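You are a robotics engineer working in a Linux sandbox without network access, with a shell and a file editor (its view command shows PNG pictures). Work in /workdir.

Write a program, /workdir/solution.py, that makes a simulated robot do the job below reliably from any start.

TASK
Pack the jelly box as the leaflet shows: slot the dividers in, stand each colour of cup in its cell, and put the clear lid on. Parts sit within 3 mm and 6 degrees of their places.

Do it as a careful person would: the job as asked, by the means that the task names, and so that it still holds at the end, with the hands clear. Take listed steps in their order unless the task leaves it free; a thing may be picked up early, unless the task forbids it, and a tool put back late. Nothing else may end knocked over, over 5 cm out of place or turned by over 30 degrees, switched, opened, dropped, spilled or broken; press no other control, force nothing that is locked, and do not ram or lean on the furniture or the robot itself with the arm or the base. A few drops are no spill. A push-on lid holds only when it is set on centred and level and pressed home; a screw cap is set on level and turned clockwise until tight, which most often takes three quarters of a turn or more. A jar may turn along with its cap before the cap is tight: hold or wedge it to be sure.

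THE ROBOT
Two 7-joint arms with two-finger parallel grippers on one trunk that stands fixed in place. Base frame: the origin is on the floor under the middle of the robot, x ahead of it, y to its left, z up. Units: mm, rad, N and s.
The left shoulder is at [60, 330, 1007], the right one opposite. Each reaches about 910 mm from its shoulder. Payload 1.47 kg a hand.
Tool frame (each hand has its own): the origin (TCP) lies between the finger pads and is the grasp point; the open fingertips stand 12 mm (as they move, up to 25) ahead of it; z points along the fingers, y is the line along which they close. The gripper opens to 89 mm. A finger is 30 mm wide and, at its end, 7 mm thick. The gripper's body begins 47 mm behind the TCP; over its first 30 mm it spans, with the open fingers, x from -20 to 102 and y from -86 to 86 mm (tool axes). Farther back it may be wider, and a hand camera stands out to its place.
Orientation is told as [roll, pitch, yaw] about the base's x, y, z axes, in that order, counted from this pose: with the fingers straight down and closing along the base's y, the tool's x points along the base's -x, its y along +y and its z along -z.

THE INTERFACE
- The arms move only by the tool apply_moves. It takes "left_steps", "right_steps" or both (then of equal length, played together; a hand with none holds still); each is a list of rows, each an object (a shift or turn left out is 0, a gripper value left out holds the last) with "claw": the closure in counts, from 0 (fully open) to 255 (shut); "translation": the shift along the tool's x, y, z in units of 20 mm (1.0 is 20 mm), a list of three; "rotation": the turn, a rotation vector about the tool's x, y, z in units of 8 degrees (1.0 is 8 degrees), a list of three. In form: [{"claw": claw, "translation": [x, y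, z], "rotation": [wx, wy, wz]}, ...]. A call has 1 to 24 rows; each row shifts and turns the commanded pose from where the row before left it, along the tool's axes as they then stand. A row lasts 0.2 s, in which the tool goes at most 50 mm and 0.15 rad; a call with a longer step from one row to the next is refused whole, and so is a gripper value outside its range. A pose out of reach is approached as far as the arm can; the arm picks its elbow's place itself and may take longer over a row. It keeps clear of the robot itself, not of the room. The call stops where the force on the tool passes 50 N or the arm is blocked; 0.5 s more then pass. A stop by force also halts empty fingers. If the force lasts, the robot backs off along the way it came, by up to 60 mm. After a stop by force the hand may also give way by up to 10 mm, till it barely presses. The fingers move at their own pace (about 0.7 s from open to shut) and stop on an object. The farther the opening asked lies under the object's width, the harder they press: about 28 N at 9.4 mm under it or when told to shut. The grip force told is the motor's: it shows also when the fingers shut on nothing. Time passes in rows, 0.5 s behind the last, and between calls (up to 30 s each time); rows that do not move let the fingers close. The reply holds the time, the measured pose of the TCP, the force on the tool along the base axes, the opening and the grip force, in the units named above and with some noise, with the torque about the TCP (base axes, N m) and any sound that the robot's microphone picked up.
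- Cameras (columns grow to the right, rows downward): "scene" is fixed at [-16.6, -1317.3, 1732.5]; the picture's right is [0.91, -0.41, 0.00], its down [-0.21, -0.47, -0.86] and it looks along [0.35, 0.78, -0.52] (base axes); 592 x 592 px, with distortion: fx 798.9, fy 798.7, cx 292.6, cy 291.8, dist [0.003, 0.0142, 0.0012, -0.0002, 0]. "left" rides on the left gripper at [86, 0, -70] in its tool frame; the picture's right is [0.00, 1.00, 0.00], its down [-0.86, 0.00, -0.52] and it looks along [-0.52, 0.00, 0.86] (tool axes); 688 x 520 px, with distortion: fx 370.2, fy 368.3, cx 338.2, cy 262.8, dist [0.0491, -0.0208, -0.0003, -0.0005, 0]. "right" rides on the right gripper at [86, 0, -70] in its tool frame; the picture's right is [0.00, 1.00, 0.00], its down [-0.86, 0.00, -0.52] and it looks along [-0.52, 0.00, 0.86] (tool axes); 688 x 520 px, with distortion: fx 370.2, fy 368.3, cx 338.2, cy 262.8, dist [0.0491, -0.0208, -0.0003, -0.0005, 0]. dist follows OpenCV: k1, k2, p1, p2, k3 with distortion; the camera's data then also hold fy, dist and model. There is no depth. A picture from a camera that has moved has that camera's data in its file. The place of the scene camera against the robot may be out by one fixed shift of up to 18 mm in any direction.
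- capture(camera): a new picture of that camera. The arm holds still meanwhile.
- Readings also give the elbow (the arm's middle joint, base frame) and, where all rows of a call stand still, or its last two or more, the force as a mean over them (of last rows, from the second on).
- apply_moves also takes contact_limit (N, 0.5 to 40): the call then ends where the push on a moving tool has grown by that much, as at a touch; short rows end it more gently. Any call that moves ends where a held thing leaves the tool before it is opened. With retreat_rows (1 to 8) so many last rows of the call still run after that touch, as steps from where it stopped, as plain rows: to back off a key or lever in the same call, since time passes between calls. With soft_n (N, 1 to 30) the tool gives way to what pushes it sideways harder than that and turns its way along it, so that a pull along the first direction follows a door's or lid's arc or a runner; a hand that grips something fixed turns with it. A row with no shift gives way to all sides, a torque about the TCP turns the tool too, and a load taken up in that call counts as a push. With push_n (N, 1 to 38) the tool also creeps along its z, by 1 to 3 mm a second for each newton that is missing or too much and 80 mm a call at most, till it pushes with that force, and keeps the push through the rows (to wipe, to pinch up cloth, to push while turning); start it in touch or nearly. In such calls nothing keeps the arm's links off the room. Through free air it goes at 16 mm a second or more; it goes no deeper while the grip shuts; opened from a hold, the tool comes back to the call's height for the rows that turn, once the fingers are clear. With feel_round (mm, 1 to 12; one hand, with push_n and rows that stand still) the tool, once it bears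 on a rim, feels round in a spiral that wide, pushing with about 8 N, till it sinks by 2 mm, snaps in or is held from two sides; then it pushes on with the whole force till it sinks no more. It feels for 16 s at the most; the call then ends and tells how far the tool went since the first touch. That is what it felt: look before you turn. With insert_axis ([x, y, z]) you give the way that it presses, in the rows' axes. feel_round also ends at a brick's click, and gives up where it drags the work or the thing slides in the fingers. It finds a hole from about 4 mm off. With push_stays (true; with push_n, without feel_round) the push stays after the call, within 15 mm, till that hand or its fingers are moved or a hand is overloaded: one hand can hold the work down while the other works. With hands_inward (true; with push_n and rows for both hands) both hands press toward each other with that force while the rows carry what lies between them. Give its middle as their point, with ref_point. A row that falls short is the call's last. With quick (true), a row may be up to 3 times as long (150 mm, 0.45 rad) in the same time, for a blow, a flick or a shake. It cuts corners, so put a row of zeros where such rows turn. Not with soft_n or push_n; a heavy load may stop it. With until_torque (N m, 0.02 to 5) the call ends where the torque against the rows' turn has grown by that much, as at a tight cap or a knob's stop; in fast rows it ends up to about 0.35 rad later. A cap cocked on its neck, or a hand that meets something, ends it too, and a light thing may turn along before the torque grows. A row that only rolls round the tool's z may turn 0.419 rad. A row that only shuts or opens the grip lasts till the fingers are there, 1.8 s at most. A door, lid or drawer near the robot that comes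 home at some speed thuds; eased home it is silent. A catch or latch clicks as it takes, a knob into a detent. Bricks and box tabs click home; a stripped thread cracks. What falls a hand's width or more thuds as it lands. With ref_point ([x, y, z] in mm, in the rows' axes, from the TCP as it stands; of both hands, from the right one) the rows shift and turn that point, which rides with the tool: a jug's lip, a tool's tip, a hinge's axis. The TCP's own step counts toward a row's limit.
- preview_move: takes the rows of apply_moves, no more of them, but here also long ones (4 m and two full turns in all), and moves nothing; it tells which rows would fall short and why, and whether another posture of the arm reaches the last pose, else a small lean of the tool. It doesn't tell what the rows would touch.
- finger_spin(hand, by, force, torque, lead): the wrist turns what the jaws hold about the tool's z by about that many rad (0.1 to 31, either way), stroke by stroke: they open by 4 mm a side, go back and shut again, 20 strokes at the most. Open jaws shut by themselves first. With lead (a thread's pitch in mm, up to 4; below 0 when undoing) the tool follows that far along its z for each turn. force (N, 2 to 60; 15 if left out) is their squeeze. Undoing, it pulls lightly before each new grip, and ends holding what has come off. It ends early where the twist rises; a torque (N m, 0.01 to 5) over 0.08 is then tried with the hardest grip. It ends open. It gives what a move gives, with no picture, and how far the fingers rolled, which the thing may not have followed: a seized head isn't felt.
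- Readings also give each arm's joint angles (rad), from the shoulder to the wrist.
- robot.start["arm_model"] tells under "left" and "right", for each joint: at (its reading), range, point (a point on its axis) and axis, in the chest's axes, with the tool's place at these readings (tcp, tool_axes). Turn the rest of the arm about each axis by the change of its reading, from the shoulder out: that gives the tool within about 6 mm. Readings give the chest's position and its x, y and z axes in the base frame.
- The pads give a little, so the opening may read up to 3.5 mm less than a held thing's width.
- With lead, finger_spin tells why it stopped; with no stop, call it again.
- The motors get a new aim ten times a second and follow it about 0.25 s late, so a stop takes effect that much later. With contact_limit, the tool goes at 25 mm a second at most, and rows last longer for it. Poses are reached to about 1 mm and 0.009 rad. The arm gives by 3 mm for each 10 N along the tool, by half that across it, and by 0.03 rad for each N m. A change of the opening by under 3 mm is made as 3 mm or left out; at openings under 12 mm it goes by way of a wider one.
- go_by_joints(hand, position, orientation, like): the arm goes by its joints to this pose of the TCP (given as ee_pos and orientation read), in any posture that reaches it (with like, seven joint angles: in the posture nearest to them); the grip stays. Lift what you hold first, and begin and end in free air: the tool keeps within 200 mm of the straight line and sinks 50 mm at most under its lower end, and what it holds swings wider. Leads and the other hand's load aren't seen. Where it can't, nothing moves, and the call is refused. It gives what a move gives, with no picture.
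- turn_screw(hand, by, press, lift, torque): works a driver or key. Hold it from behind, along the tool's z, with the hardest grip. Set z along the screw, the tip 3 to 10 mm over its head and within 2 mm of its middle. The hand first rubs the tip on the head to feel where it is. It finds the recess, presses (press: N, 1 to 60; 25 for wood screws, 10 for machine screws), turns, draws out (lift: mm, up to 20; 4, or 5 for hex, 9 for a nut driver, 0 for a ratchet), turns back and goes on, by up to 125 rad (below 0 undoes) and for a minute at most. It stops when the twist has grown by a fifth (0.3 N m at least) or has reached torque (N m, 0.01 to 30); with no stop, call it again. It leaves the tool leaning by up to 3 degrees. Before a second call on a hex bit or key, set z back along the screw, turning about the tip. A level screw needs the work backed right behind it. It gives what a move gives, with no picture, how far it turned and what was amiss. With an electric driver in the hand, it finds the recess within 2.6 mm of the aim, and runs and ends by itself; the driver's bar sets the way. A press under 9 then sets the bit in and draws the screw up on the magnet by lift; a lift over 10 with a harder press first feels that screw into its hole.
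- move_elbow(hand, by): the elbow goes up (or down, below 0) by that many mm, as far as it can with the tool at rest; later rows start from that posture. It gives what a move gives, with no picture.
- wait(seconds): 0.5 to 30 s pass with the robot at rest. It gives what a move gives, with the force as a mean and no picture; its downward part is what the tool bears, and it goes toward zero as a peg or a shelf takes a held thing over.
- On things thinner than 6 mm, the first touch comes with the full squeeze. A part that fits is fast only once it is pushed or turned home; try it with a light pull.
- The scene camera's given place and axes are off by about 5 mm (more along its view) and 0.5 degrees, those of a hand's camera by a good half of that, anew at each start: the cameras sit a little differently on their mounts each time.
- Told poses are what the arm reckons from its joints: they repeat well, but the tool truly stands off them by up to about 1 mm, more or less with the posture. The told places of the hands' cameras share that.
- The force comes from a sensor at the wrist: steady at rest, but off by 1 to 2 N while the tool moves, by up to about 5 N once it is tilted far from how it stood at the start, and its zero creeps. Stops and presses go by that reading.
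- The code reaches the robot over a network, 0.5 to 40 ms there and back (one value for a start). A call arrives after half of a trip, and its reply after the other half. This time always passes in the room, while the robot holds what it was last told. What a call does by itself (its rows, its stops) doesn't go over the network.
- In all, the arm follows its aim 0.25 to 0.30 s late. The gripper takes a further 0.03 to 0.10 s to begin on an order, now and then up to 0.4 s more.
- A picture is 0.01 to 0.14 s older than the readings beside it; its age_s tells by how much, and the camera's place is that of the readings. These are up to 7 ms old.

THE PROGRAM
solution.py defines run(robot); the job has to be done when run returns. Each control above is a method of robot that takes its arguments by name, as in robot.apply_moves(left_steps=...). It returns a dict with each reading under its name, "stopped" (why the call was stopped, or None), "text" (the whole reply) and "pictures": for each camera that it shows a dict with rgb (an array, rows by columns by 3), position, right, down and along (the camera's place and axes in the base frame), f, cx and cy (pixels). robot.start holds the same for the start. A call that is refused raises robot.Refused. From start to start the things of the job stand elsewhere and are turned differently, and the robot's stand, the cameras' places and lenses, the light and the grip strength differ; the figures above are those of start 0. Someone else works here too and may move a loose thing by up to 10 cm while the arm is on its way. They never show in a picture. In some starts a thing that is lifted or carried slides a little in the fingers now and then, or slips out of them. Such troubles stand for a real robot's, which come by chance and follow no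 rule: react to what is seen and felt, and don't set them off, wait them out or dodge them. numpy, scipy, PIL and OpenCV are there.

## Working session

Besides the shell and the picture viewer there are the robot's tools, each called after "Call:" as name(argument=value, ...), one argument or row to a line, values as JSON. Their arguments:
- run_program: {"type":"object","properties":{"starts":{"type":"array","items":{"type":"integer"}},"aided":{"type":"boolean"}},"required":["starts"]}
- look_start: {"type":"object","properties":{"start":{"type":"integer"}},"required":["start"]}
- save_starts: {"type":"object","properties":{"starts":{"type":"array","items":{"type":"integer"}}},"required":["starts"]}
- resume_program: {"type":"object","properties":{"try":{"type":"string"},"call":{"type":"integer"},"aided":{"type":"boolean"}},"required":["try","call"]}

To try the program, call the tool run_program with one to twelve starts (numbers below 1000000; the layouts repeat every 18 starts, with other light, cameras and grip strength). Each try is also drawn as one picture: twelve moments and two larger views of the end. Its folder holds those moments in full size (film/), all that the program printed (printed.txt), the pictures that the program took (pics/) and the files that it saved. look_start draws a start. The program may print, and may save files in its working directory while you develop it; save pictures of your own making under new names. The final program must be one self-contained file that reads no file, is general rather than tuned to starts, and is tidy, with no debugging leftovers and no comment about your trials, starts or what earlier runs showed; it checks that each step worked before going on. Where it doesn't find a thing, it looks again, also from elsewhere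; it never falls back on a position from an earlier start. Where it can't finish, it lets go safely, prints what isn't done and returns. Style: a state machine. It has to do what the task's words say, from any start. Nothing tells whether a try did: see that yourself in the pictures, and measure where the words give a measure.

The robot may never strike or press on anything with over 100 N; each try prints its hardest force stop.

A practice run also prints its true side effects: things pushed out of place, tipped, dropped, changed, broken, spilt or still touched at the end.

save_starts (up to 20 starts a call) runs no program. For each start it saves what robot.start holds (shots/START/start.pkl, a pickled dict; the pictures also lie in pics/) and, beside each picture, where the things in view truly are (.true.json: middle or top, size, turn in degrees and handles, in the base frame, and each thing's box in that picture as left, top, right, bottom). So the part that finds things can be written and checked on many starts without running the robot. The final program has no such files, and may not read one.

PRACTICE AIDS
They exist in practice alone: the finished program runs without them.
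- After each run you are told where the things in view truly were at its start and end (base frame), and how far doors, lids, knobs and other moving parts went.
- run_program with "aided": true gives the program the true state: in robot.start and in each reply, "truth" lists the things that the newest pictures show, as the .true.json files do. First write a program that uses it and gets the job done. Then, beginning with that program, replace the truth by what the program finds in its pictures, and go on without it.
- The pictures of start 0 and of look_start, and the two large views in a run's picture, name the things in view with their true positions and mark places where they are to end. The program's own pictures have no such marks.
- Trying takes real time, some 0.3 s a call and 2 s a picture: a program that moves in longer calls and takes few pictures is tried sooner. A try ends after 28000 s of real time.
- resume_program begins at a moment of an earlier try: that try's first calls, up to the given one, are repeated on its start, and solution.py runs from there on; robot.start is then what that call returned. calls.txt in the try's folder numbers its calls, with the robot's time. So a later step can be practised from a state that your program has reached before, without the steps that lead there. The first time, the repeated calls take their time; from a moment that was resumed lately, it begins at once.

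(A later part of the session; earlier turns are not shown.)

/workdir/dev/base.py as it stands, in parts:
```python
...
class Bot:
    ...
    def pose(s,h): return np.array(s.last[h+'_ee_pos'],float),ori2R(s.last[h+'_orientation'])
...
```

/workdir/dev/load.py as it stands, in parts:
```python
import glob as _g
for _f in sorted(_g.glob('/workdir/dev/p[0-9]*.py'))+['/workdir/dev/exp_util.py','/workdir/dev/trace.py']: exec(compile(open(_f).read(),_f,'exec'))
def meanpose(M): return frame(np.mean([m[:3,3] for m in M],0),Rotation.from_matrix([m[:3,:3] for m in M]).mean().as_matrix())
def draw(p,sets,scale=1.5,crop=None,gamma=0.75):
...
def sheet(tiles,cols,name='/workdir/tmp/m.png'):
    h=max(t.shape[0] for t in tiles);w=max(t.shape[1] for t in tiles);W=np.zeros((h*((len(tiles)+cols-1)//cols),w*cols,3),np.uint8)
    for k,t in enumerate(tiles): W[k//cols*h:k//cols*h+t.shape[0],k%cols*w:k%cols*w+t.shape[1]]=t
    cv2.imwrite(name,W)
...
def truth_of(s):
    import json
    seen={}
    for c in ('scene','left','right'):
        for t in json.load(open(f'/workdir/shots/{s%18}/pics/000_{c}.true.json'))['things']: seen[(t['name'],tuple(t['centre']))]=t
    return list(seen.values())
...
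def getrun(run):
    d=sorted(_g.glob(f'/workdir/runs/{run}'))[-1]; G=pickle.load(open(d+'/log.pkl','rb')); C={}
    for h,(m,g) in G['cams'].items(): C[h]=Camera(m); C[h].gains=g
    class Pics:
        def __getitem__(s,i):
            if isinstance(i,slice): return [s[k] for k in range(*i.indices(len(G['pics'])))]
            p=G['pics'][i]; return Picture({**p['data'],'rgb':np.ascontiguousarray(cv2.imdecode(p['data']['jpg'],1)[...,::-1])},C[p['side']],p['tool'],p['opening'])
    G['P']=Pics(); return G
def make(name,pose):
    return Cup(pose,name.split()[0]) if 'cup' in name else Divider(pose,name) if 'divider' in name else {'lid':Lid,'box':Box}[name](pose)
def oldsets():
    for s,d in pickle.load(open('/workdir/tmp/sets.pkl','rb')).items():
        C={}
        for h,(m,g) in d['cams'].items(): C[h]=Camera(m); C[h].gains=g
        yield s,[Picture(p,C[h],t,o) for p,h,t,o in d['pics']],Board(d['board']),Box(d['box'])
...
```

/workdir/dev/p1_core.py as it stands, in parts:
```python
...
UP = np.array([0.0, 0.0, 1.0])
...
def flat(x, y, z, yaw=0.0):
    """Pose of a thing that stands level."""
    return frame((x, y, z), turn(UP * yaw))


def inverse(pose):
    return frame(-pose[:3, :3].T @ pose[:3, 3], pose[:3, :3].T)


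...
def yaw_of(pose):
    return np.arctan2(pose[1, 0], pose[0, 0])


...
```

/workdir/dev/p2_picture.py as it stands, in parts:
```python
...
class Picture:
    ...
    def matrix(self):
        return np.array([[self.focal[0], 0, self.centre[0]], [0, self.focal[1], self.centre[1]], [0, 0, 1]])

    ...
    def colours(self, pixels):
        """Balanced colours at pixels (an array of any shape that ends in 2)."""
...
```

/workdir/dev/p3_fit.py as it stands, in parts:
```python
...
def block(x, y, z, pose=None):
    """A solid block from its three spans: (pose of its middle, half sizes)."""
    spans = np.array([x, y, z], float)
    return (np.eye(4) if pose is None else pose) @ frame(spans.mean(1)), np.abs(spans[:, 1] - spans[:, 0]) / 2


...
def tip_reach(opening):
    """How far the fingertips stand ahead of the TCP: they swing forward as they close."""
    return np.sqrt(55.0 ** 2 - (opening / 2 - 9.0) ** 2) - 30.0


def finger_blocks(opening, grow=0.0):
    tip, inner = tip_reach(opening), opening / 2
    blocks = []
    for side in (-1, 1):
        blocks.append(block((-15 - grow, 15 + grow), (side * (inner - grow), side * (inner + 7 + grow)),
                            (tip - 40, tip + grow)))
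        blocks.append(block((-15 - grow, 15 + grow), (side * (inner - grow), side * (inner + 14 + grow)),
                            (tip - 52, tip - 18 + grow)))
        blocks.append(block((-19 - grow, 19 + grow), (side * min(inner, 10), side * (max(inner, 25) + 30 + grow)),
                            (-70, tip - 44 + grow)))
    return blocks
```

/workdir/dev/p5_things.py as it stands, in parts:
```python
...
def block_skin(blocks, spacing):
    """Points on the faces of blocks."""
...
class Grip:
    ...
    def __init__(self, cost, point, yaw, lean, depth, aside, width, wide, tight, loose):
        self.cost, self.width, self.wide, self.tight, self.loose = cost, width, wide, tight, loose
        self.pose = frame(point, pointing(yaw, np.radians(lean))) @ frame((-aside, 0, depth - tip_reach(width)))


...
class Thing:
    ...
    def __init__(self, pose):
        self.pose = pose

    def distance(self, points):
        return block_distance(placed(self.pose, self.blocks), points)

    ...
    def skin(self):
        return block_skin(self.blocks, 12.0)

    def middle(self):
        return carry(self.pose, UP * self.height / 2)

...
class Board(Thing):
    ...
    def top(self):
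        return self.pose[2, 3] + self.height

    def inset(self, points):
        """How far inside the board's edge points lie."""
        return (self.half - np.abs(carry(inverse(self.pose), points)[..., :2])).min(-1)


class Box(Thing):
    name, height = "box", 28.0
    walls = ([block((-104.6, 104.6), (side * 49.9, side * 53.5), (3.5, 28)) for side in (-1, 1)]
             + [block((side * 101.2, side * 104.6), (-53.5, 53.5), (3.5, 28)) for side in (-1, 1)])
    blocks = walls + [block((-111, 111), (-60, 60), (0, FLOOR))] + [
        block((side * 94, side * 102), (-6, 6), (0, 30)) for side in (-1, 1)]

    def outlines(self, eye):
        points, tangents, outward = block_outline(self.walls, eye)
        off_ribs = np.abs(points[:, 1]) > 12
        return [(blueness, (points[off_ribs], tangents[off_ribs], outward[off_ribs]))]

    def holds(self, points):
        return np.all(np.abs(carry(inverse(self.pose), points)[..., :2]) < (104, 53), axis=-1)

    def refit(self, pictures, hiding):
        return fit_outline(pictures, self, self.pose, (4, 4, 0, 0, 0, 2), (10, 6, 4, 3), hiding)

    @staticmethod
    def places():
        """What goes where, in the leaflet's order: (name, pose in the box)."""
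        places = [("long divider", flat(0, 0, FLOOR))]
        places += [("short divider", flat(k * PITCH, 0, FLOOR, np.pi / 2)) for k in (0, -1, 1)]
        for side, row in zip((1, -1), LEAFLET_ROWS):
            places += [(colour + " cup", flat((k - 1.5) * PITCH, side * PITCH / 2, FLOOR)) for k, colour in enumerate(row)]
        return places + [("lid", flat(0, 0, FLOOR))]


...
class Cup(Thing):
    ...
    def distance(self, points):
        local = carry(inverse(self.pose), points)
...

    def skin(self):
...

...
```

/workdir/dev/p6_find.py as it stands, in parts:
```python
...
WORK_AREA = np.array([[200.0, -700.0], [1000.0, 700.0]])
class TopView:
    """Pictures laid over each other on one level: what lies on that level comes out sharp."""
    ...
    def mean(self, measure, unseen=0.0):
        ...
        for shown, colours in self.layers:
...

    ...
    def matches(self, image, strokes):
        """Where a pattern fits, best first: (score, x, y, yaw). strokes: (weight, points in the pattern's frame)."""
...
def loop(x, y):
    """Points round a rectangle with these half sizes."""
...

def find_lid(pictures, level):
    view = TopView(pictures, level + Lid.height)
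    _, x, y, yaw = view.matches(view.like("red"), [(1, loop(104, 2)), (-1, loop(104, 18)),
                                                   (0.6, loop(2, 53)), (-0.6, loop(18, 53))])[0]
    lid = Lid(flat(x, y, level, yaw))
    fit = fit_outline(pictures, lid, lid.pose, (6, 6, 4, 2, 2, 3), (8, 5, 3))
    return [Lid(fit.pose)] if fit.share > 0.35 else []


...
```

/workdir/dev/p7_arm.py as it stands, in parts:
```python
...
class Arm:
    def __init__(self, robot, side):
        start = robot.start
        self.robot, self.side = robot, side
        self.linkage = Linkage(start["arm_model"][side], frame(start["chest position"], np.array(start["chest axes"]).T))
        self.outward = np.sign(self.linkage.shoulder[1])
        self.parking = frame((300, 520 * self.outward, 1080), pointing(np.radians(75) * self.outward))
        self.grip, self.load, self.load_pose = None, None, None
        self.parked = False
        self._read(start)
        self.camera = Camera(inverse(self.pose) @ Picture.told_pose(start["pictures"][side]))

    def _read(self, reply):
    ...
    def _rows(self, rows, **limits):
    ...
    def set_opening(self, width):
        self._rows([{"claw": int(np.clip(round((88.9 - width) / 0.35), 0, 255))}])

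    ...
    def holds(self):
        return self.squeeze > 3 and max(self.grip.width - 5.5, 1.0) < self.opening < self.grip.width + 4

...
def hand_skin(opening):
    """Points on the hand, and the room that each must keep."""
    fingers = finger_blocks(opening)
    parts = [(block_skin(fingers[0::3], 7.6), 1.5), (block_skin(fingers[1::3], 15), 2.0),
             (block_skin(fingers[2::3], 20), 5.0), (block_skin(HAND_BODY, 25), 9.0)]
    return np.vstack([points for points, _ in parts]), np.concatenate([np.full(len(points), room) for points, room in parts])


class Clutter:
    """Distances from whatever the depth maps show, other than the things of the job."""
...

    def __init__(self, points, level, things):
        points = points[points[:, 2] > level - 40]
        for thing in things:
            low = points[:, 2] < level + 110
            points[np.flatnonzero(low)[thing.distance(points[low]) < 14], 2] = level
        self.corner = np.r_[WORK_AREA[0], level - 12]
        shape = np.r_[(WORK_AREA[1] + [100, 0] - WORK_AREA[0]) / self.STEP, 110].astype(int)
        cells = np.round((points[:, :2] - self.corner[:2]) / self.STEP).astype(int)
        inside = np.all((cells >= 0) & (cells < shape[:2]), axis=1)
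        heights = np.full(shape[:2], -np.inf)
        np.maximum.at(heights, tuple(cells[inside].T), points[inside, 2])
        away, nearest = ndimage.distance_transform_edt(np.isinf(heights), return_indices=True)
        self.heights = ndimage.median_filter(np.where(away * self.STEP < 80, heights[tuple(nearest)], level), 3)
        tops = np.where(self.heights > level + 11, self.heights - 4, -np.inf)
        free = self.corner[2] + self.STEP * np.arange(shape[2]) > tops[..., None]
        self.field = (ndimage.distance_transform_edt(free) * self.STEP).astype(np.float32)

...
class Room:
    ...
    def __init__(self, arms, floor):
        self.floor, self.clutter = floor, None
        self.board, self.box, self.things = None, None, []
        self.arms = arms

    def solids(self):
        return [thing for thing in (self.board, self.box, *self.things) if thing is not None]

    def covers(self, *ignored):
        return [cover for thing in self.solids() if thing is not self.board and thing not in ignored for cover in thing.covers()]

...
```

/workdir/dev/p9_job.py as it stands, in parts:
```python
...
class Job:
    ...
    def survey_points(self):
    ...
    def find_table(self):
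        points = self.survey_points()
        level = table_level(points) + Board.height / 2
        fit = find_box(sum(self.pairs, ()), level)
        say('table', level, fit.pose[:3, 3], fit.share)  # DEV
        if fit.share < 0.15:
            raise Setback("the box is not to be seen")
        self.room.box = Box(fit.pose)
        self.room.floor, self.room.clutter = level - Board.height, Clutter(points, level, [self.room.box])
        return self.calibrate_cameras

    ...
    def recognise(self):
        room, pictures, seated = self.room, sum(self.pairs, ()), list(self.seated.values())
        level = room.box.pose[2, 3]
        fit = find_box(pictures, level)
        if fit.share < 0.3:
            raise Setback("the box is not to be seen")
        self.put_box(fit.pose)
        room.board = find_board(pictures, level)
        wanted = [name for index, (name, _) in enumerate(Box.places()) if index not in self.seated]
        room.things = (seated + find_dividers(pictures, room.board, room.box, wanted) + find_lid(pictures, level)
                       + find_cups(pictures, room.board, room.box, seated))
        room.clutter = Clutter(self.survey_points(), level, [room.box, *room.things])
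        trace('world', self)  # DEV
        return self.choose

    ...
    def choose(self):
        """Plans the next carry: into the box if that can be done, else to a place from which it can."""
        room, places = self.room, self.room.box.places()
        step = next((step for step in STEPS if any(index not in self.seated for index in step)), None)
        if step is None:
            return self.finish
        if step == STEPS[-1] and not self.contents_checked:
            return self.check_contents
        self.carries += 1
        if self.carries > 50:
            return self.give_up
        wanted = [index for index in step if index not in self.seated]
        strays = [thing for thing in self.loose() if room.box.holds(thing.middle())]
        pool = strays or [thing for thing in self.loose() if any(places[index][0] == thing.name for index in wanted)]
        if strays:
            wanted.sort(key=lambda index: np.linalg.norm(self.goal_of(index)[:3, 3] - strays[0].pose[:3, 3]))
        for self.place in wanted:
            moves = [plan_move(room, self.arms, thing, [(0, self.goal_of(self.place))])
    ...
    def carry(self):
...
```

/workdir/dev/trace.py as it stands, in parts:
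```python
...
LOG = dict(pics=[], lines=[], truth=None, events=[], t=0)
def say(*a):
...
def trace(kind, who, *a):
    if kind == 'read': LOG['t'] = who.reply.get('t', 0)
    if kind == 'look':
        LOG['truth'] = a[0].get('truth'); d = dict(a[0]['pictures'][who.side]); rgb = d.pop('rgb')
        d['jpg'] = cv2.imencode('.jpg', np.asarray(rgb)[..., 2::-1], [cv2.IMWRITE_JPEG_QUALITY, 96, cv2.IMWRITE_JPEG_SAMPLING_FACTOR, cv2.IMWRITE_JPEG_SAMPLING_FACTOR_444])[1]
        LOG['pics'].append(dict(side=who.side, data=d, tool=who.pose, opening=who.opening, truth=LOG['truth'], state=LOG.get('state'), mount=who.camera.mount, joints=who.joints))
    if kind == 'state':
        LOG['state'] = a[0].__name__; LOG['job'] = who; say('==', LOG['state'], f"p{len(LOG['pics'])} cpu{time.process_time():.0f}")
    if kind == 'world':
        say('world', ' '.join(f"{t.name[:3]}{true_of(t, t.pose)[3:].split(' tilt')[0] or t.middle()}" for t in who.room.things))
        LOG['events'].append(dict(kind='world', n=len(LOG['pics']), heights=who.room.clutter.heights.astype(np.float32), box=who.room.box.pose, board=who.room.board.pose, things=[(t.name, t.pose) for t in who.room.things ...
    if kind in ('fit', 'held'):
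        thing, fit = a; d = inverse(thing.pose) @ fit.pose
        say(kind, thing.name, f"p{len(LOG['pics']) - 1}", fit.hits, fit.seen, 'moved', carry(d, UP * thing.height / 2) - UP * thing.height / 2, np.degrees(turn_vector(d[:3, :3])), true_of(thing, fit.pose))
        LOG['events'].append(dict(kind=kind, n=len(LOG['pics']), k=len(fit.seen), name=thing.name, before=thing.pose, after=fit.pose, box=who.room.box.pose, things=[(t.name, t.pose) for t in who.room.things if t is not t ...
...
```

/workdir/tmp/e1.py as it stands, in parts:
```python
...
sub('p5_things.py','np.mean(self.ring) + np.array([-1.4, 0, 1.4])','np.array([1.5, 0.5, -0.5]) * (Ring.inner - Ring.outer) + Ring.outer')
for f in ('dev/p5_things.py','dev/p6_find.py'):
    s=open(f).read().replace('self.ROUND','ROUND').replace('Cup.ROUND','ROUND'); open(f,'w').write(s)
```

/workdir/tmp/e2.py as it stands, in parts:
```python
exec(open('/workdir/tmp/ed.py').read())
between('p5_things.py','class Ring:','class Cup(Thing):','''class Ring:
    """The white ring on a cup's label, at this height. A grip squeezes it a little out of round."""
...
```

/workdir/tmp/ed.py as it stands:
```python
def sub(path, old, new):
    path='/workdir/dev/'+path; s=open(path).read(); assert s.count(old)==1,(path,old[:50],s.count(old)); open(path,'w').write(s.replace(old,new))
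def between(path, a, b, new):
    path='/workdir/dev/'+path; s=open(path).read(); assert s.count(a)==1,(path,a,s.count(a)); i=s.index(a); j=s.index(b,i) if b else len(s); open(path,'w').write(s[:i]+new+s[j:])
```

```bash
cd /workdir && cat > tmp/g1.py <<'E'
exec(open('/workdir/dev/load.py').read())
tiles=[]
for run in ('008_start0','008_start2'):
    G=getrun(run)
    for e in [e for e in G['events'] if e['kind']=='world'][:2]:
        h=e['heights']; im=cv2.applyColorMap(np.clip((h-760)*255/60,0,255).astype(np.uint8),cv2.COLORMAP_TURBO)[30:175,70:290]
        im=cv2.resize(im,None,fx=4,fy=4,interpolation=cv2.INTER_NEAREST)
        for n,p in e['things']+[('box',e['box'])]:
            t=make(n,p)
            for q in carry(p,t.skin()):
                u=((q[:2]-WORK_AREA[0])/4-[30,70]+.5)*4; cv2.circle(im,(int(u[1]),int(u[0])),0,(255,255,255))
        tiles.append(im[::-1,::-1].copy())
sheet(tiles,2)
for run,n in (('008_start0',203),('008_start0',244),('008_start2',338)):
    G=getrun(run); e=[e for e in G['events'] if e['n']==n and e['kind']=='fit'][0]
    tool=G['pics'][n-1]['tool'].copy(); tool[2,3]-=65-3.3
    print(run,n,'tip',tip_reach(47.3),'cup top',carry(inverse(tool)@e['after'],UP*46), 'box', (inverse(tool)@e['box'])[:3,3], np.degrees(yaw_of(inverse(tool)@e['box'])))
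    for t in G['pics'][n-1]['truth']:
        c=carry(inverse(tool),t['centre'])
        if np.hypot(*c[:2])<70: print('   ',t['name'],c,t['tilt'],t['yaw'])
E
python3 tmp/g1.py
```

```text
008_start0 203 tip 23.01299369022655 cup top [-0.5 -0.4 15.3] box [24.5 31.5 64.9] -89.90054156049531
    blue gift box base [24.2 31.8 50.3] 0 -90.0
    long divider [24.1 30.8 46.3] 0 90.0
    short divider [24.2 31.8 46.3] 0 3.0
    short divider [ 24.1 -19.2  46.3] 2 -2.0
    orange jelly cup [-0.9 -0.2 38.3] 0 -146.0
    green jelly cup [-1.8 55.8 38.3] 0 -49.0
    brown work board [ 4.2 32.8 70.3] 0 -90.0
008_start0 244 tip 23.01299369022655 cup top [-0.2  0.4 15.2] box [24.4 27.6 64.4] -90.16089973569501
    blue gift box base [23.5 28.  49.7] 0 -90.0
    long divider [23.5 27.  45.7] 0 90.0
    short divider [23.5 28.  45.7] 0 3.0
    short divider [ 23.3 -23.   45.7] 1 -10.0
    orange jelly cup [-0.6  0.1 37.7] 0 -86.0
    green jelly cup [-2.4 53.1 37.7] 0 -49.0
    brown work board [ 3.5 29.1 69.7] 0 -90.0
008_start2 338 tip 23.01299369022655 cup top [-0.3  0.  15.4] box [-27.3  21.1  63.9] 90.03708133943685
    blue gift box base [-26.6  19.9  49.8] 0 3.0
    long divider [-27.6  19.8  45.8] 0 4.0
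    short divider [-27.6  19.8  45.8] 0 -86.0
    short divider [-26.5 -31.2  45.9] 0 90.0
    green jelly cup [-0.3 -0.5 37.8] 0 28.0
    purple jelly cup [ -0.9 -55.7  37.9] 0 -31.0
    brown work board [11.7 18.3 69.7] 0 -90.0
```

View /workdir/tmp/m.png

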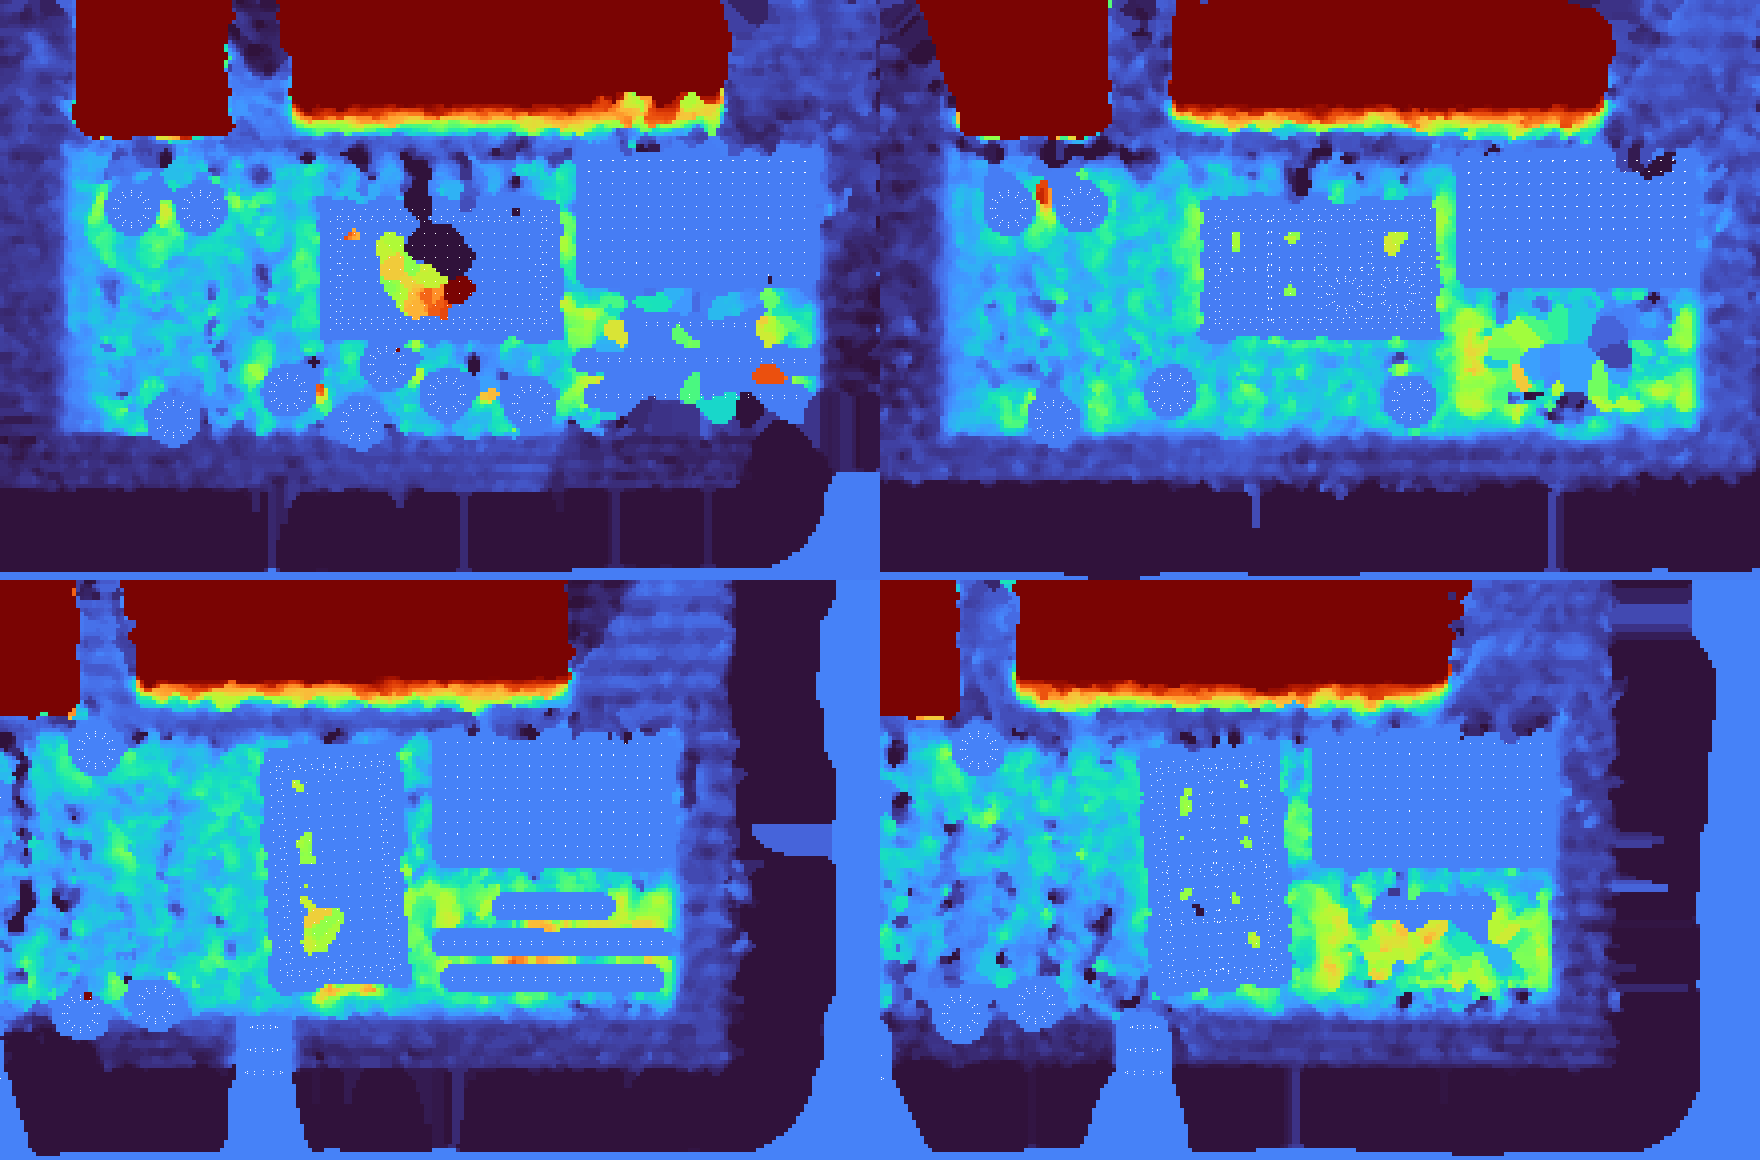

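```bash
cd /workdir && cat > tmp/g2.py <<'E'
exec(open('/workdir/dev/load.py').read())
tiles=[]
sets=[(s,P,board) for s,P,board,box in oldsets()]
G=getrun('008_start0'); e=[e for e in G['events'] if e['kind']=='world'][1]; sets.append((0,G['P'][e['n']-22:e['n']],Board(e['board'])))
for s,P,board in sets:
    t=[t for t in truth_of(s) if 'holder' in t['name']][0]; c=np.array(t['centre']); print(s,t['centre'],t.get('size'),t['yaw'])
    v=TopView(P,board.top()+17,c[:2]+[[-110,-150],[110,150]],0.75)
    im=np.dstack([v.mean(lambda c:c[:,k]) for k in (2,1,0)]); tiles.append((255*(im.clip(0,255)/255)**0.8).astype(np.uint8)[::-1,::-1])
sheet(tiles,4)
E
python3 tmp/g2.py; python3 - <<'E'
exec(open('/workdir/dev/load.py').read())
for s in range(18):
    T=truth_of(s); b=[t for t in T if 'board' in t['name']]
    print(s,sorted(set(t['name'] for t in T if 'cup' not in t['name'] and 'divider' not in t['name'] and t['name'] not in ('blue gift box base','clear lid','brown work board'))),[ (t['centre'],t['yaw']) for t in T if 'holder' in t['name']][:1],[(t['centre'],t['yaw']) for t in b][:1])
E
```

```text
2 [535.0, -95.0, 777.0] [224.0, 100.0, 17.0] -90.0
3 [435.0, -195.0, 777.0] [224.0, 100.0, 17.0] -90.0
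7 [535.0, -295.0, 777.0] [224.0, 100.0, 17.0] -90.0
12 [585.0, -295.0, 777.0] [224.0, 100.0, 17.0] -90.0
14 [635.0, -145.0, 777.0] [224.0, 100.0, 17.0] -90.0
16 [535.0, -295.0, 777.0] [224.0, 100.0, 17.0] -90.0
0 [537.0, -238.0, 777.0] [224.0, 100.0, 17.0] -90.0
0 [] [([537.0, -238.0, 777.0], -90.0)] [([608.0, 17.0, 764.0], -90.0)]
1 [] [([479.0, -233.0, 777.0], -90.0)] [([549.0, 22.0, 764.0], -90.0)]
2 [] [([535.0, -95.0, 777.0], -90.0)] [([605.0, 160.0, 764.0], -90.0)]
3 [] [([435.0, -195.0, 777.0], -90.0)] [([505.0, 60.0, 764.0], -90.0)]
4 [] [([579.0, -183.0, 777.0], -89.0)] [([645.0, 73.0, 764.0], -89.0)]
5 [] [([585.0, -245.0, 777.0], -90.0)] [([655.0, 10.0, 764.0], -90.0)]
6 [] [([485.0, -145.0, 777.0], -90.0)] [([555.0, 110.0, 764.0], -90.0)]
7 [] [([535.0, -295.0, 777.0], -90.0)] [([605.0, -40.0, 764.0], -90.0)]
8 [] [([485.0, -195.0, 777.0], -90.0)] [([555.0, 60.0, 764.0], -90.0)]
9 [] [([535.0, -245.0, 777.0], -90.0)] [([605.0, 10.0, 764.0], -90.0)]
10 [] [([435.0, -145.0, 777.0], -90.0)] [([505.0, 110.0, 764.0], -90.0)]
11 [] [([428.0, -235.0, 777.0], -91.0)] [([502.0, 19.0, 764.0], -91.0)]
12 [] [([585.0, -295.0, 777.0], -90.0)] [([655.0, -40.0, 764.0], -90.0)]
13 [] [([485.0, -245.0, 777.0], -90.0)] [([555.0, 10.0, 764.0], -90.0)]
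14 [] [([635.0, -145.0, 777.0], -90.0)] [([705.0, 110.0, 764.0], -90.0)]
15 [] [([539.0, -186.0, 777.0], -90.0)] [([609.0, 69.0, 764.0], -90.0)]
16 [] [([535.0, -295.0, 777.0], -90.0)] [([605.0, -40.0, 764.0], -90.0)]
17 [] [([585.0, -195.0, 777.0], -90.0)] []
```

View /workdir/tmp/m.png

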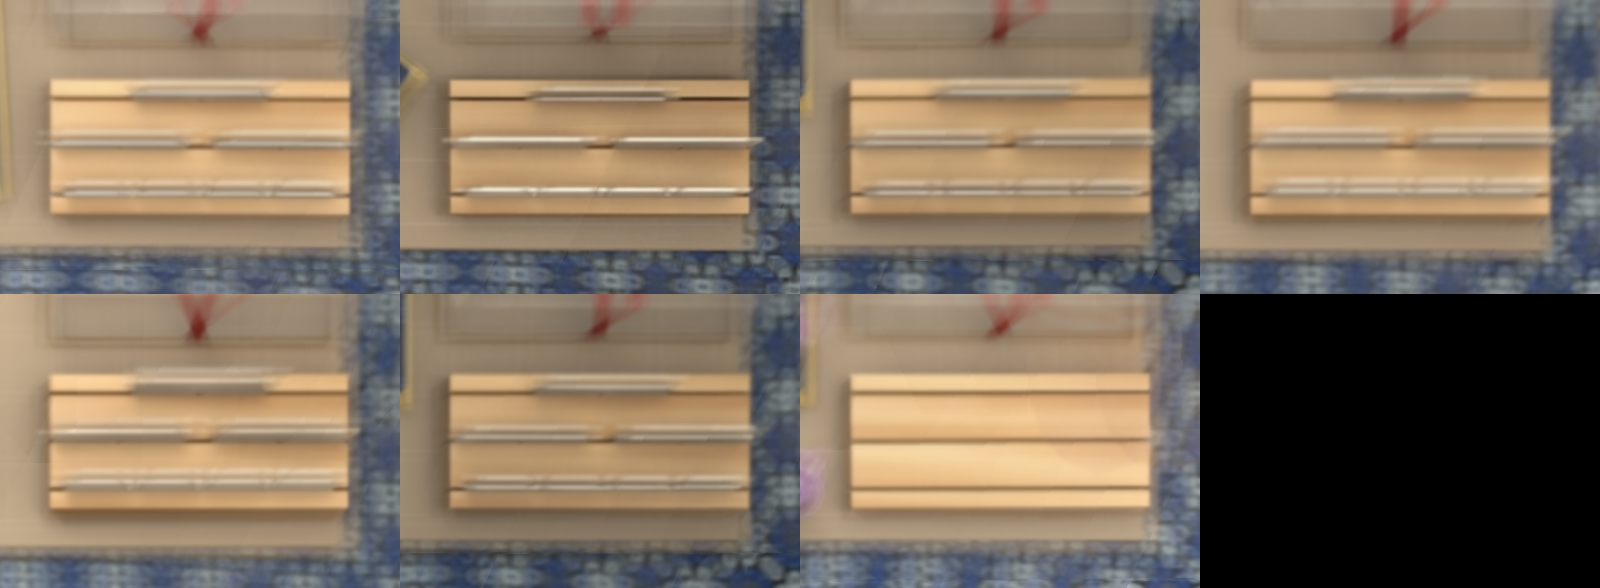

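```bash
cd /workdir && cat > tmp/g3.py <<'E'
exec(open('/workdir/dev/load.py').read())
import re
for run in ('008_start0','008_start2'):
    G=getrun(run); L=G['lines']
    for k,l in enumerate(L):
        if ' grip ' in l and 'cup' in l:
            i=int(re.search(r' p(\d+) ',L[k-1]).group(1)); tool=G['pics'][i]['tool'].copy(); tool[2,3]-=65
            o=[]
            for t in G['pics'][i]['truth']:
                c=carry(inverse(tool),t['centre'])
                if 'cup' in t['name'] and 20<np.hypot(*c[:2]) and abs(c[1])>30 and np.hypot(max(abs(c[0])-15,0),c[1])<66: o.append(c)
            if o: print(run,i,o,l[l.index('['):][:40])
G=getrun('008_start0'); p=G['P'][202]
S=[(carry(p.tool,block_skin([b],2.0)),c) for b,c in zip(finger_blocks(p.opening)[:2],[(0,255,255),(0,0,255)])]
sheet([draw(p,[],3.0,(170,230,520,520),0.5),draw(p,[(a[np.abs(carry(inverse(p.tool),a)[:,0]-15)<0.1],c) for a,c in S],3.0,(170,230,520,520),0.5)],2)
E
python3 tmp/g3.py
```

```text
008_start0 97 [array([-70. , -31. ,  34.5]), array([ 26.9, -57.6,  34.5])] [-0.6  0.4 -0.5] 36.00 9.30 
008_start0 104 [array([ 28.2, -61.4,  34.3])] [-0.4  0.2  0.9] 36.50 8.60 
008_start0 161 [array([-41. ,  38.3,  35. ])] [-0.2  0.2 -0.1] 36.50 10.30 
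008_start0 168 [array([-44. ,  36.4,  34.1])] [-0.1  0.6 -0. ] 36.50 8.80 
008_start0 202 [array([-1.8, 55.8, 35. ])] [-0.2 -0.   3.1] 47.30 0.10 stopped in r
008_start0 236 [array([-1.7, 59.8, 34.5])] [-0.2  0.3 -0.1] 36.00 8.40 
008_start0 243 [array([-2.4, 53.1, 34.4])] [0.1 0.7 3.1] 47.30 0.10 stopped in row 
008_start0 275 [array([-1.3, 59.1, 35.4])] [-0.7 -0.4 -0.4] 36.50 8.40 
008_start0 282 [array([-7.4, 57.5, 34.6])] [-0.1  0.3  0.2] 36.50 9.40 
008_start0 289 [array([-5.7, 59.2, 35. ])] [ 0.9 -0.2  0.3] 36.50 8.70 
008_start0 296 [array([-5.6, 58.7, 35.4])] [ 0.1 -0.1  1.2] 35.70 9.20 
008_start0 303 [array([-7.4, 58.6, 35.6])] [ 0.4  0.5 -0.2] 36.50 9.40 
008_start0 310 [array([-5.2, 58.4, 35.1])] [-0.7 -0.1  0.3] 36.50 9.80 
008_start0 317 [array([-8. , 57.1, 34.6])] [ 0.7 -0.  -0.1] 36.50 8.50 
008_start0 324 [array([-5.8, 60.3, 35.4])] [-0.2  0.3 -0.2] 36.00 8.80 
008_start0 331 [array([-7.8, 57.2, 34.8])] [0.2 0.3 0.5] 36.00 9.70 
008_start0 338 [array([-6.2, 60. , 35.2])] [0.9 0.6 0.6] 36.50 9.20 
008_start0 345 [array([-7.6, 59.6, 35.4])] [ 0.1  0.4 -1. ] 36.50 11.00 
008_start0 359 [array([-1.3, 63.2, 35.2])] [-0.1 -0.7  0.4] 36.00 10.00 
008_start0 366 [array([-7. , 64. , 35.5])] [ 0.2 -0.3 -0.2] 36.50 9.40 
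008_start0 373 [array([-5.7, 62.5, 34.9])] [ 0.6  0.5 -1.1] 36.50 10.40 
008_start0 380 [array([-43.4,  33.6,  35.3])] [ 0.8  0.5 -0.2] 36.50 9.10 
008_start0 387 [array([-6.9, 64.2, 35.2])] [ 0.7 -0.2 -0.8] 36.00 10.10 
008_start0 395 [array([-43.5,  32.9,  34.5])] [-0.3 -0.6 -0.1] 36.00 8.80 
008_start0 402 [array([-7.7, 62.2, 34.7])] [-0.5  0.7 -0.3] 36.00 8.30 
008_start0 409 [array([-7.7, 62.1, 34.9])] [-0.4 -0.  -0.2] 36.00 8.30 
008_start0 416 [array([-7.7, 62.3, 34.9])] [-0.3  0.1  0.7] 36.00 8.50 
008_start0 423 [array([-6.4, 63.9, 35.2])] [ 0.1 -0.  -0. ] 36.50 9.10 
008_start0 430 [array([-5.1, 62.4, 34.6])] [ 0.4 -1.2 -0.6] 36.50 10.60 
008_start0 455 [array([-38.5,  30. ,  34.7])] [-0.5 -0.5  0.1] 36.00 10.00 
008_start0 462 [array([-5.2, 56.2, 35.3])] [-0.2  0.1  0.4] 36.50 9.50 
008_start0 469 [array([-7.1, 57.2, 35. ])] [ 0.5  0.3 -0.3] 36.50 10.20 
008_start0 476 [array([-7. , 57.5, 35.4])] [ 0.4  0.2 -0.5] 36.00 8.00 
008_start2 92 [array([ 62.2, -44.5,  43.4])] [-0.4 -0.1  0.4] 35.90 9.10 
008_start2 337 [array([ -0.9, -55.7,  34.6])] [ 0.4 -0.8  3.8] 47.20 0.10 stopped in r
008_start2 371 [array([  0.4, -57.9,  33.7])] [ 0.  -0.1 -0. ] 35.90 9.30 
008_start2 378 [array([ -0.6, -58.8,  33.8])] [ 0.6 -0.6  0.1] 36.30 9.10 
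008_start2 385 [array([ -0.6, -59.9,  33.3])] [-0.4  0.2 -0.5] 35.50 9.60 
008_start2 392 [array([  1.8, -58.1,  34.3])] [ 0.2 -0.2  0.7] 35.50 9.80 
008_start2 399 [array([ -0.6, -57. ,  33.4])] [-0.  -0.6 -0. ] 36.30 9.40 
008_start2 406 [array([ -0.7, -58.1,  34. ])] [ 0.2  0.4 -0.1] 36.30 9.80 
008_start2 413 [array([ -0.6, -57.2,  34.1])] [-0.2  0.5 -0.6] 35.90 9.20 
```

View /workdir/tmp/m.png

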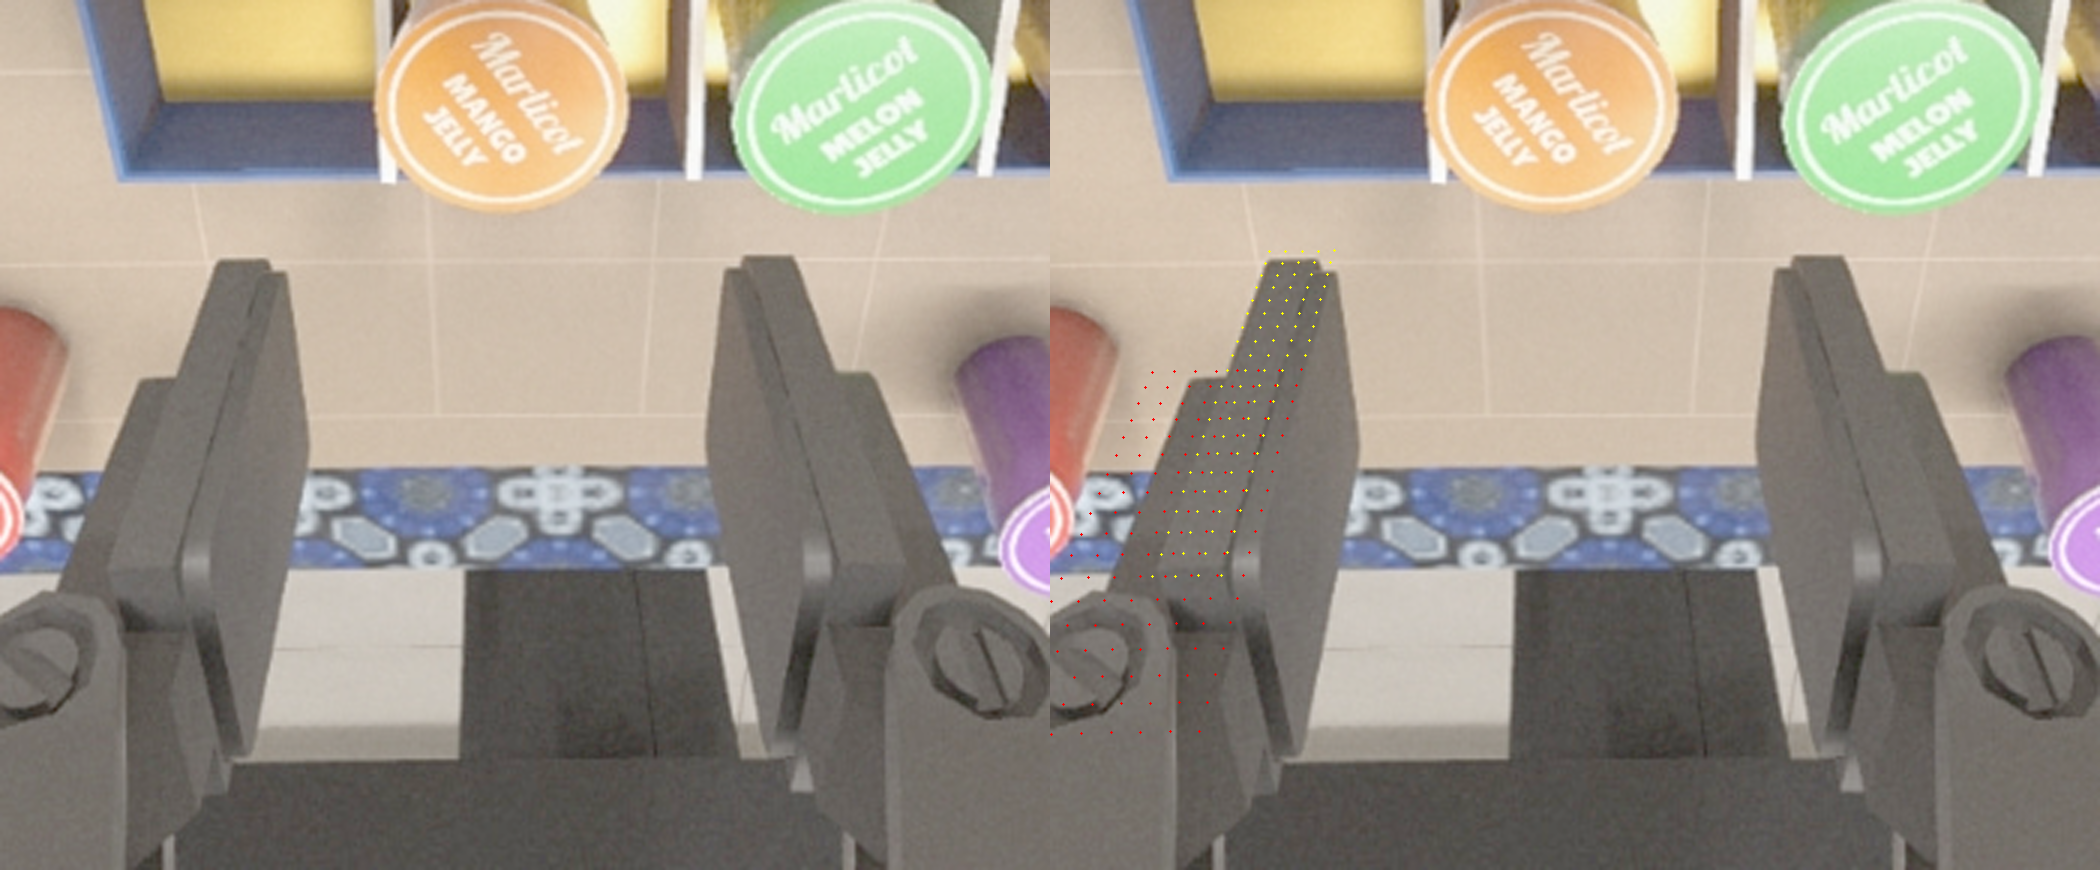

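```bash
cd /workdir && cat > tmp/g4.py <<'E'
exec(open('/workdir/dev/load.py').read())
G=getrun('008_start0'); p=G['P'][202]
def ray(u):
    n=cv2.undistortPoints(np.array([[u]],float),p.matrix(),p.dist)[0,0]; return p.camera.mount[:3,3], p.camera.mount[:3,:3]@np.r_[n,1]
for name,u in (('step L',(138,379)),('step R',(872,374)),('tip L',(217,260)),('tip R',(793,257)),('knuckle L',(50,592)),('knuckle R',(950,589))):
    o,d=ray((np.array(u)+.5)/3-.5+[170,230]); print(name,[ (o+d*(x-o[0])/d[0]).round(1).tolist() for x in (19,15,11,9,7,5)])
print(p.opening/2,tip_reach(p.opening))
E
python3 tmp/g4.py
```

```text
step L [[19.0, -32.1, -0.0], [15.0, -34.0, 4.0], [11.0, -35.9, 8.0], [9.0, -36.8, 10.0], [7.0, -37.7, 12.0], [5.0, -38.7, 14.0]]
step R [[19.0, 33.2, -0.2], [15.0, 34.9, 3.9], [11.0, 36.7, 7.9], [9.0, 37.5, 9.9], [7.0, 38.4, 11.9], [5.0, 39.3, 13.9]]
tip L [[19.0, -28.9, 16.6], [15.0, -30.6, 21.5], [11.0, -32.2, 26.4], [9.0, -33.1, 28.9], [7.0, -33.9, 31.3], [5.0, -34.8, 33.8]]
tip R [[19.0, 29.9, 16.2], [15.0, 31.4, 21.1], [11.0, 33.0, 26.1], [9.0, 33.8, 28.5], [7.0, 34.5, 31.0], [5.0, 35.3, 33.4]]
knuckle L [[19.0, -32.3, -21.1], [15.0, -34.2, -18.3], [11.0, -36.1, -15.4], [9.0, -37.0, -14.0], [7.0, -38.0, -12.6], [5.0, -38.9, -11.2]]
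knuckle R [[19.0, 32.7, -21.4], [15.0, 34.4, -18.6], [11.0, 36.1, -15.7], [9.0, 37.0, -14.3], [7.0, 37.8, -12.9], [5.0, 38.7, -11.5]]
23.65 23.01299369022655
```

```bash
cd /workdir && cat > tmp/e3.py <<'E'
exec(open('/workdir/tmp/ed.py').read())
sub('p3_fit.py','''        blocks.append(block((-15 - grow, 15 + grow), (side * (inner - grow), side * (inner + 14 + grow)),
                            (tip - 52, tip - 18 + grow)))''','''        blocks.append(block((-11 - grow, 11 + grow), (side * (inner - grow), side * (inner + 14 + grow)),
                            (tip - 52, tip - 7 + grow)))''')
sub('p7_arm.py','''(block_skin(fingers[1::3], 15), 2.0)''','''(block_skin(fingers[1::3], 11.5), 1.5)''')
sub('p7_arm.py','''        self._rows([{"claw": int(np.clip(round((88.9 - width) / 0.35), 0, 255))}])''','''        self.asked = width
        self._rows([{"claw": int(np.clip(round((88.9 - width) / 0.35), 0, 255))}])''')
sub('p7_arm.py','''        self.parked = False
        self._read(start)''','''        self.parked, self.asked = False, 0.0
        self._read(start)''')
sub('p7_arm.py','''        return self.squeeze > 3 and max(self.grip.width - 5.5, 1.0) < self.opening < self.grip.width + 4''','''        """Whether something of the grip's width keeps the fingers from shutting as far as they were asked to."""
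        return max(self.asked + 1.3, self.grip.width - 6) < self.opening < self.grip.width + 4 and self.asked < self.grip.width''')
sub('p5_things.py','''class Box(Thing):''','''class Holder(Thing):
    """The block in whose grooves the dividers stand."""

    name, height = "holder", 17.0
    blocks = [block((-114, 114), (-52, 52), (0, 15.5))]

    def holds(self, points):
        return np.all(np.abs(carry(inverse(self.pose), points)[..., :2]) < (112, 50), axis=-1)


class Box(Thing):''')
sub('p6_find.py','''def find_lid(pictures, level):''','''def find_holder(pictures, board, box):
    """A block of warmer wood than the board."""
    view = TopView(pictures, board.top() + Holder.height)
    warmth = view.mean(lambda colours: np.clip(colours[:, 0] - colours[:, 2], 0, 130))
    warmth[box.holds(view.points) | (board.inset(view.points) < -60)] = 0
    _, x, y, yaw = view.matches(warmth, [(1, loop(108, 46)), (0.5, loop(70, 20)), (-1, loop(116, 54))])[0]
    return Holder(flat(x, y, board.top(), yaw))


def find_lid(pictures, level):''')
between('p7_arm.py','''    def __init__(self, points, level, things):''','''        self.corner = np.r_[WORK_AREA''','''    def __init__(self, points, level, known):
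        """known: which points lie over ground where all things are known by their shapes."""
        points[known & (points[:, 2] < level + 110), 2] = level
        points = points[points[:, 2] > level - 40]
''')
sub('p7_arm.py','''        self.board, self.box, self.things = None, None, []''','''        self.board, self.holder, self.box, self.things = None, None, None, []''')
sub('p7_arm.py','''(self.board, self.box, *self.things)''','''(self.board, self.holder, self.box, *self.things)''')
sub('p7_arm.py','''    def covers(self, *ignored):''','''    def map_clutter(self, points):
        known = self.box.holds(points) if self.board is None else self.board.inset(points) > -5
        for thing in (self.box, *self.things):
            known |= thing.distance(points) < 14
        self.clutter = Clutter(points, self.box.pose[2, 3], known)

    def covers(self, *ignored):''')
sub('p9_job.py','''        self.room.floor, self.room.clutter = level - Board.height, Clutter(points, level, [self.room.box])
''','''        self.room.floor = level - Board.height
        self.room.map_clutter(points)
''')
sub('p9_job.py','''        room.clutter = Clutter(self.survey_points(), level, [room.box, *room.things])
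''','''        room.map_clutter(self.survey_points())
''')
sub('p9_job.py','''        wanted = [name for index, (name, _) in enumerate(Box.places()) if index not in self.seated]
        room.things''','''        room.holder = find_holder(pictures, room.board, room.box)
        wanted = [name for index, (name, _) in enumerate(Box.places()) if index not in self.seated]
        room.things''')
sub('p9_job.py','self.carries > 50','self.carries > 26')
sub('trace.py',"    if kind == 'read': LOG['t'] = who.reply.get('t', 0)\n","""    if kind == 'read':
        LOG['t'] = who.reply.get('t', 0); LOG.setdefault('reads', []).append((LOG['t'], who.side, LOG.get('state'), who.asked, who.opening, who.squeeze, who.load and who.load.name, who.pose, who.wrench, who.stopped))
        if who.load is not None and (who.squeeze < 5 or not who.holds()): say('DIP', who.load.name, who.opening, who.squeeze)
""")
E
python3 tmp/e3.py && cat > tmp/g5.py <<'E'
exec(open('/workdir/dev/load.py').read())
sets=list(oldsets())
G=getrun('008_start0'); e=[e for e in G['events'] if e['kind']=='world'][1]; sets.append((0,G['P'][e['n']-22:e['n']],Board(e['board']),Box(e['box'])))
for s,P,board,box in sets:
    t=[t for t in truth_of(s) if 'holder' in t['name']][0]; h=find_holder(P,board,box); print(s,h.middle()-t['centre'],np.degrees(yaw_of(h.pose)))
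E
python3 tmp/g5.py
```

```text
2 [ 1.  -2.   0.5] 89.99999999999999
3 [-1.  -1.   0.5] 89.99999999999999
7 [1.  0.  0.5] 89.99999999999999
12 [-1.   0.   0.5] 89.99999999999999
14 [0.  0.  0.5] 89.99999999999999
16 [1.  0.  0.5] 89.99999999999999
0 [-1.   0.   0.9] 89.99999999999999
```

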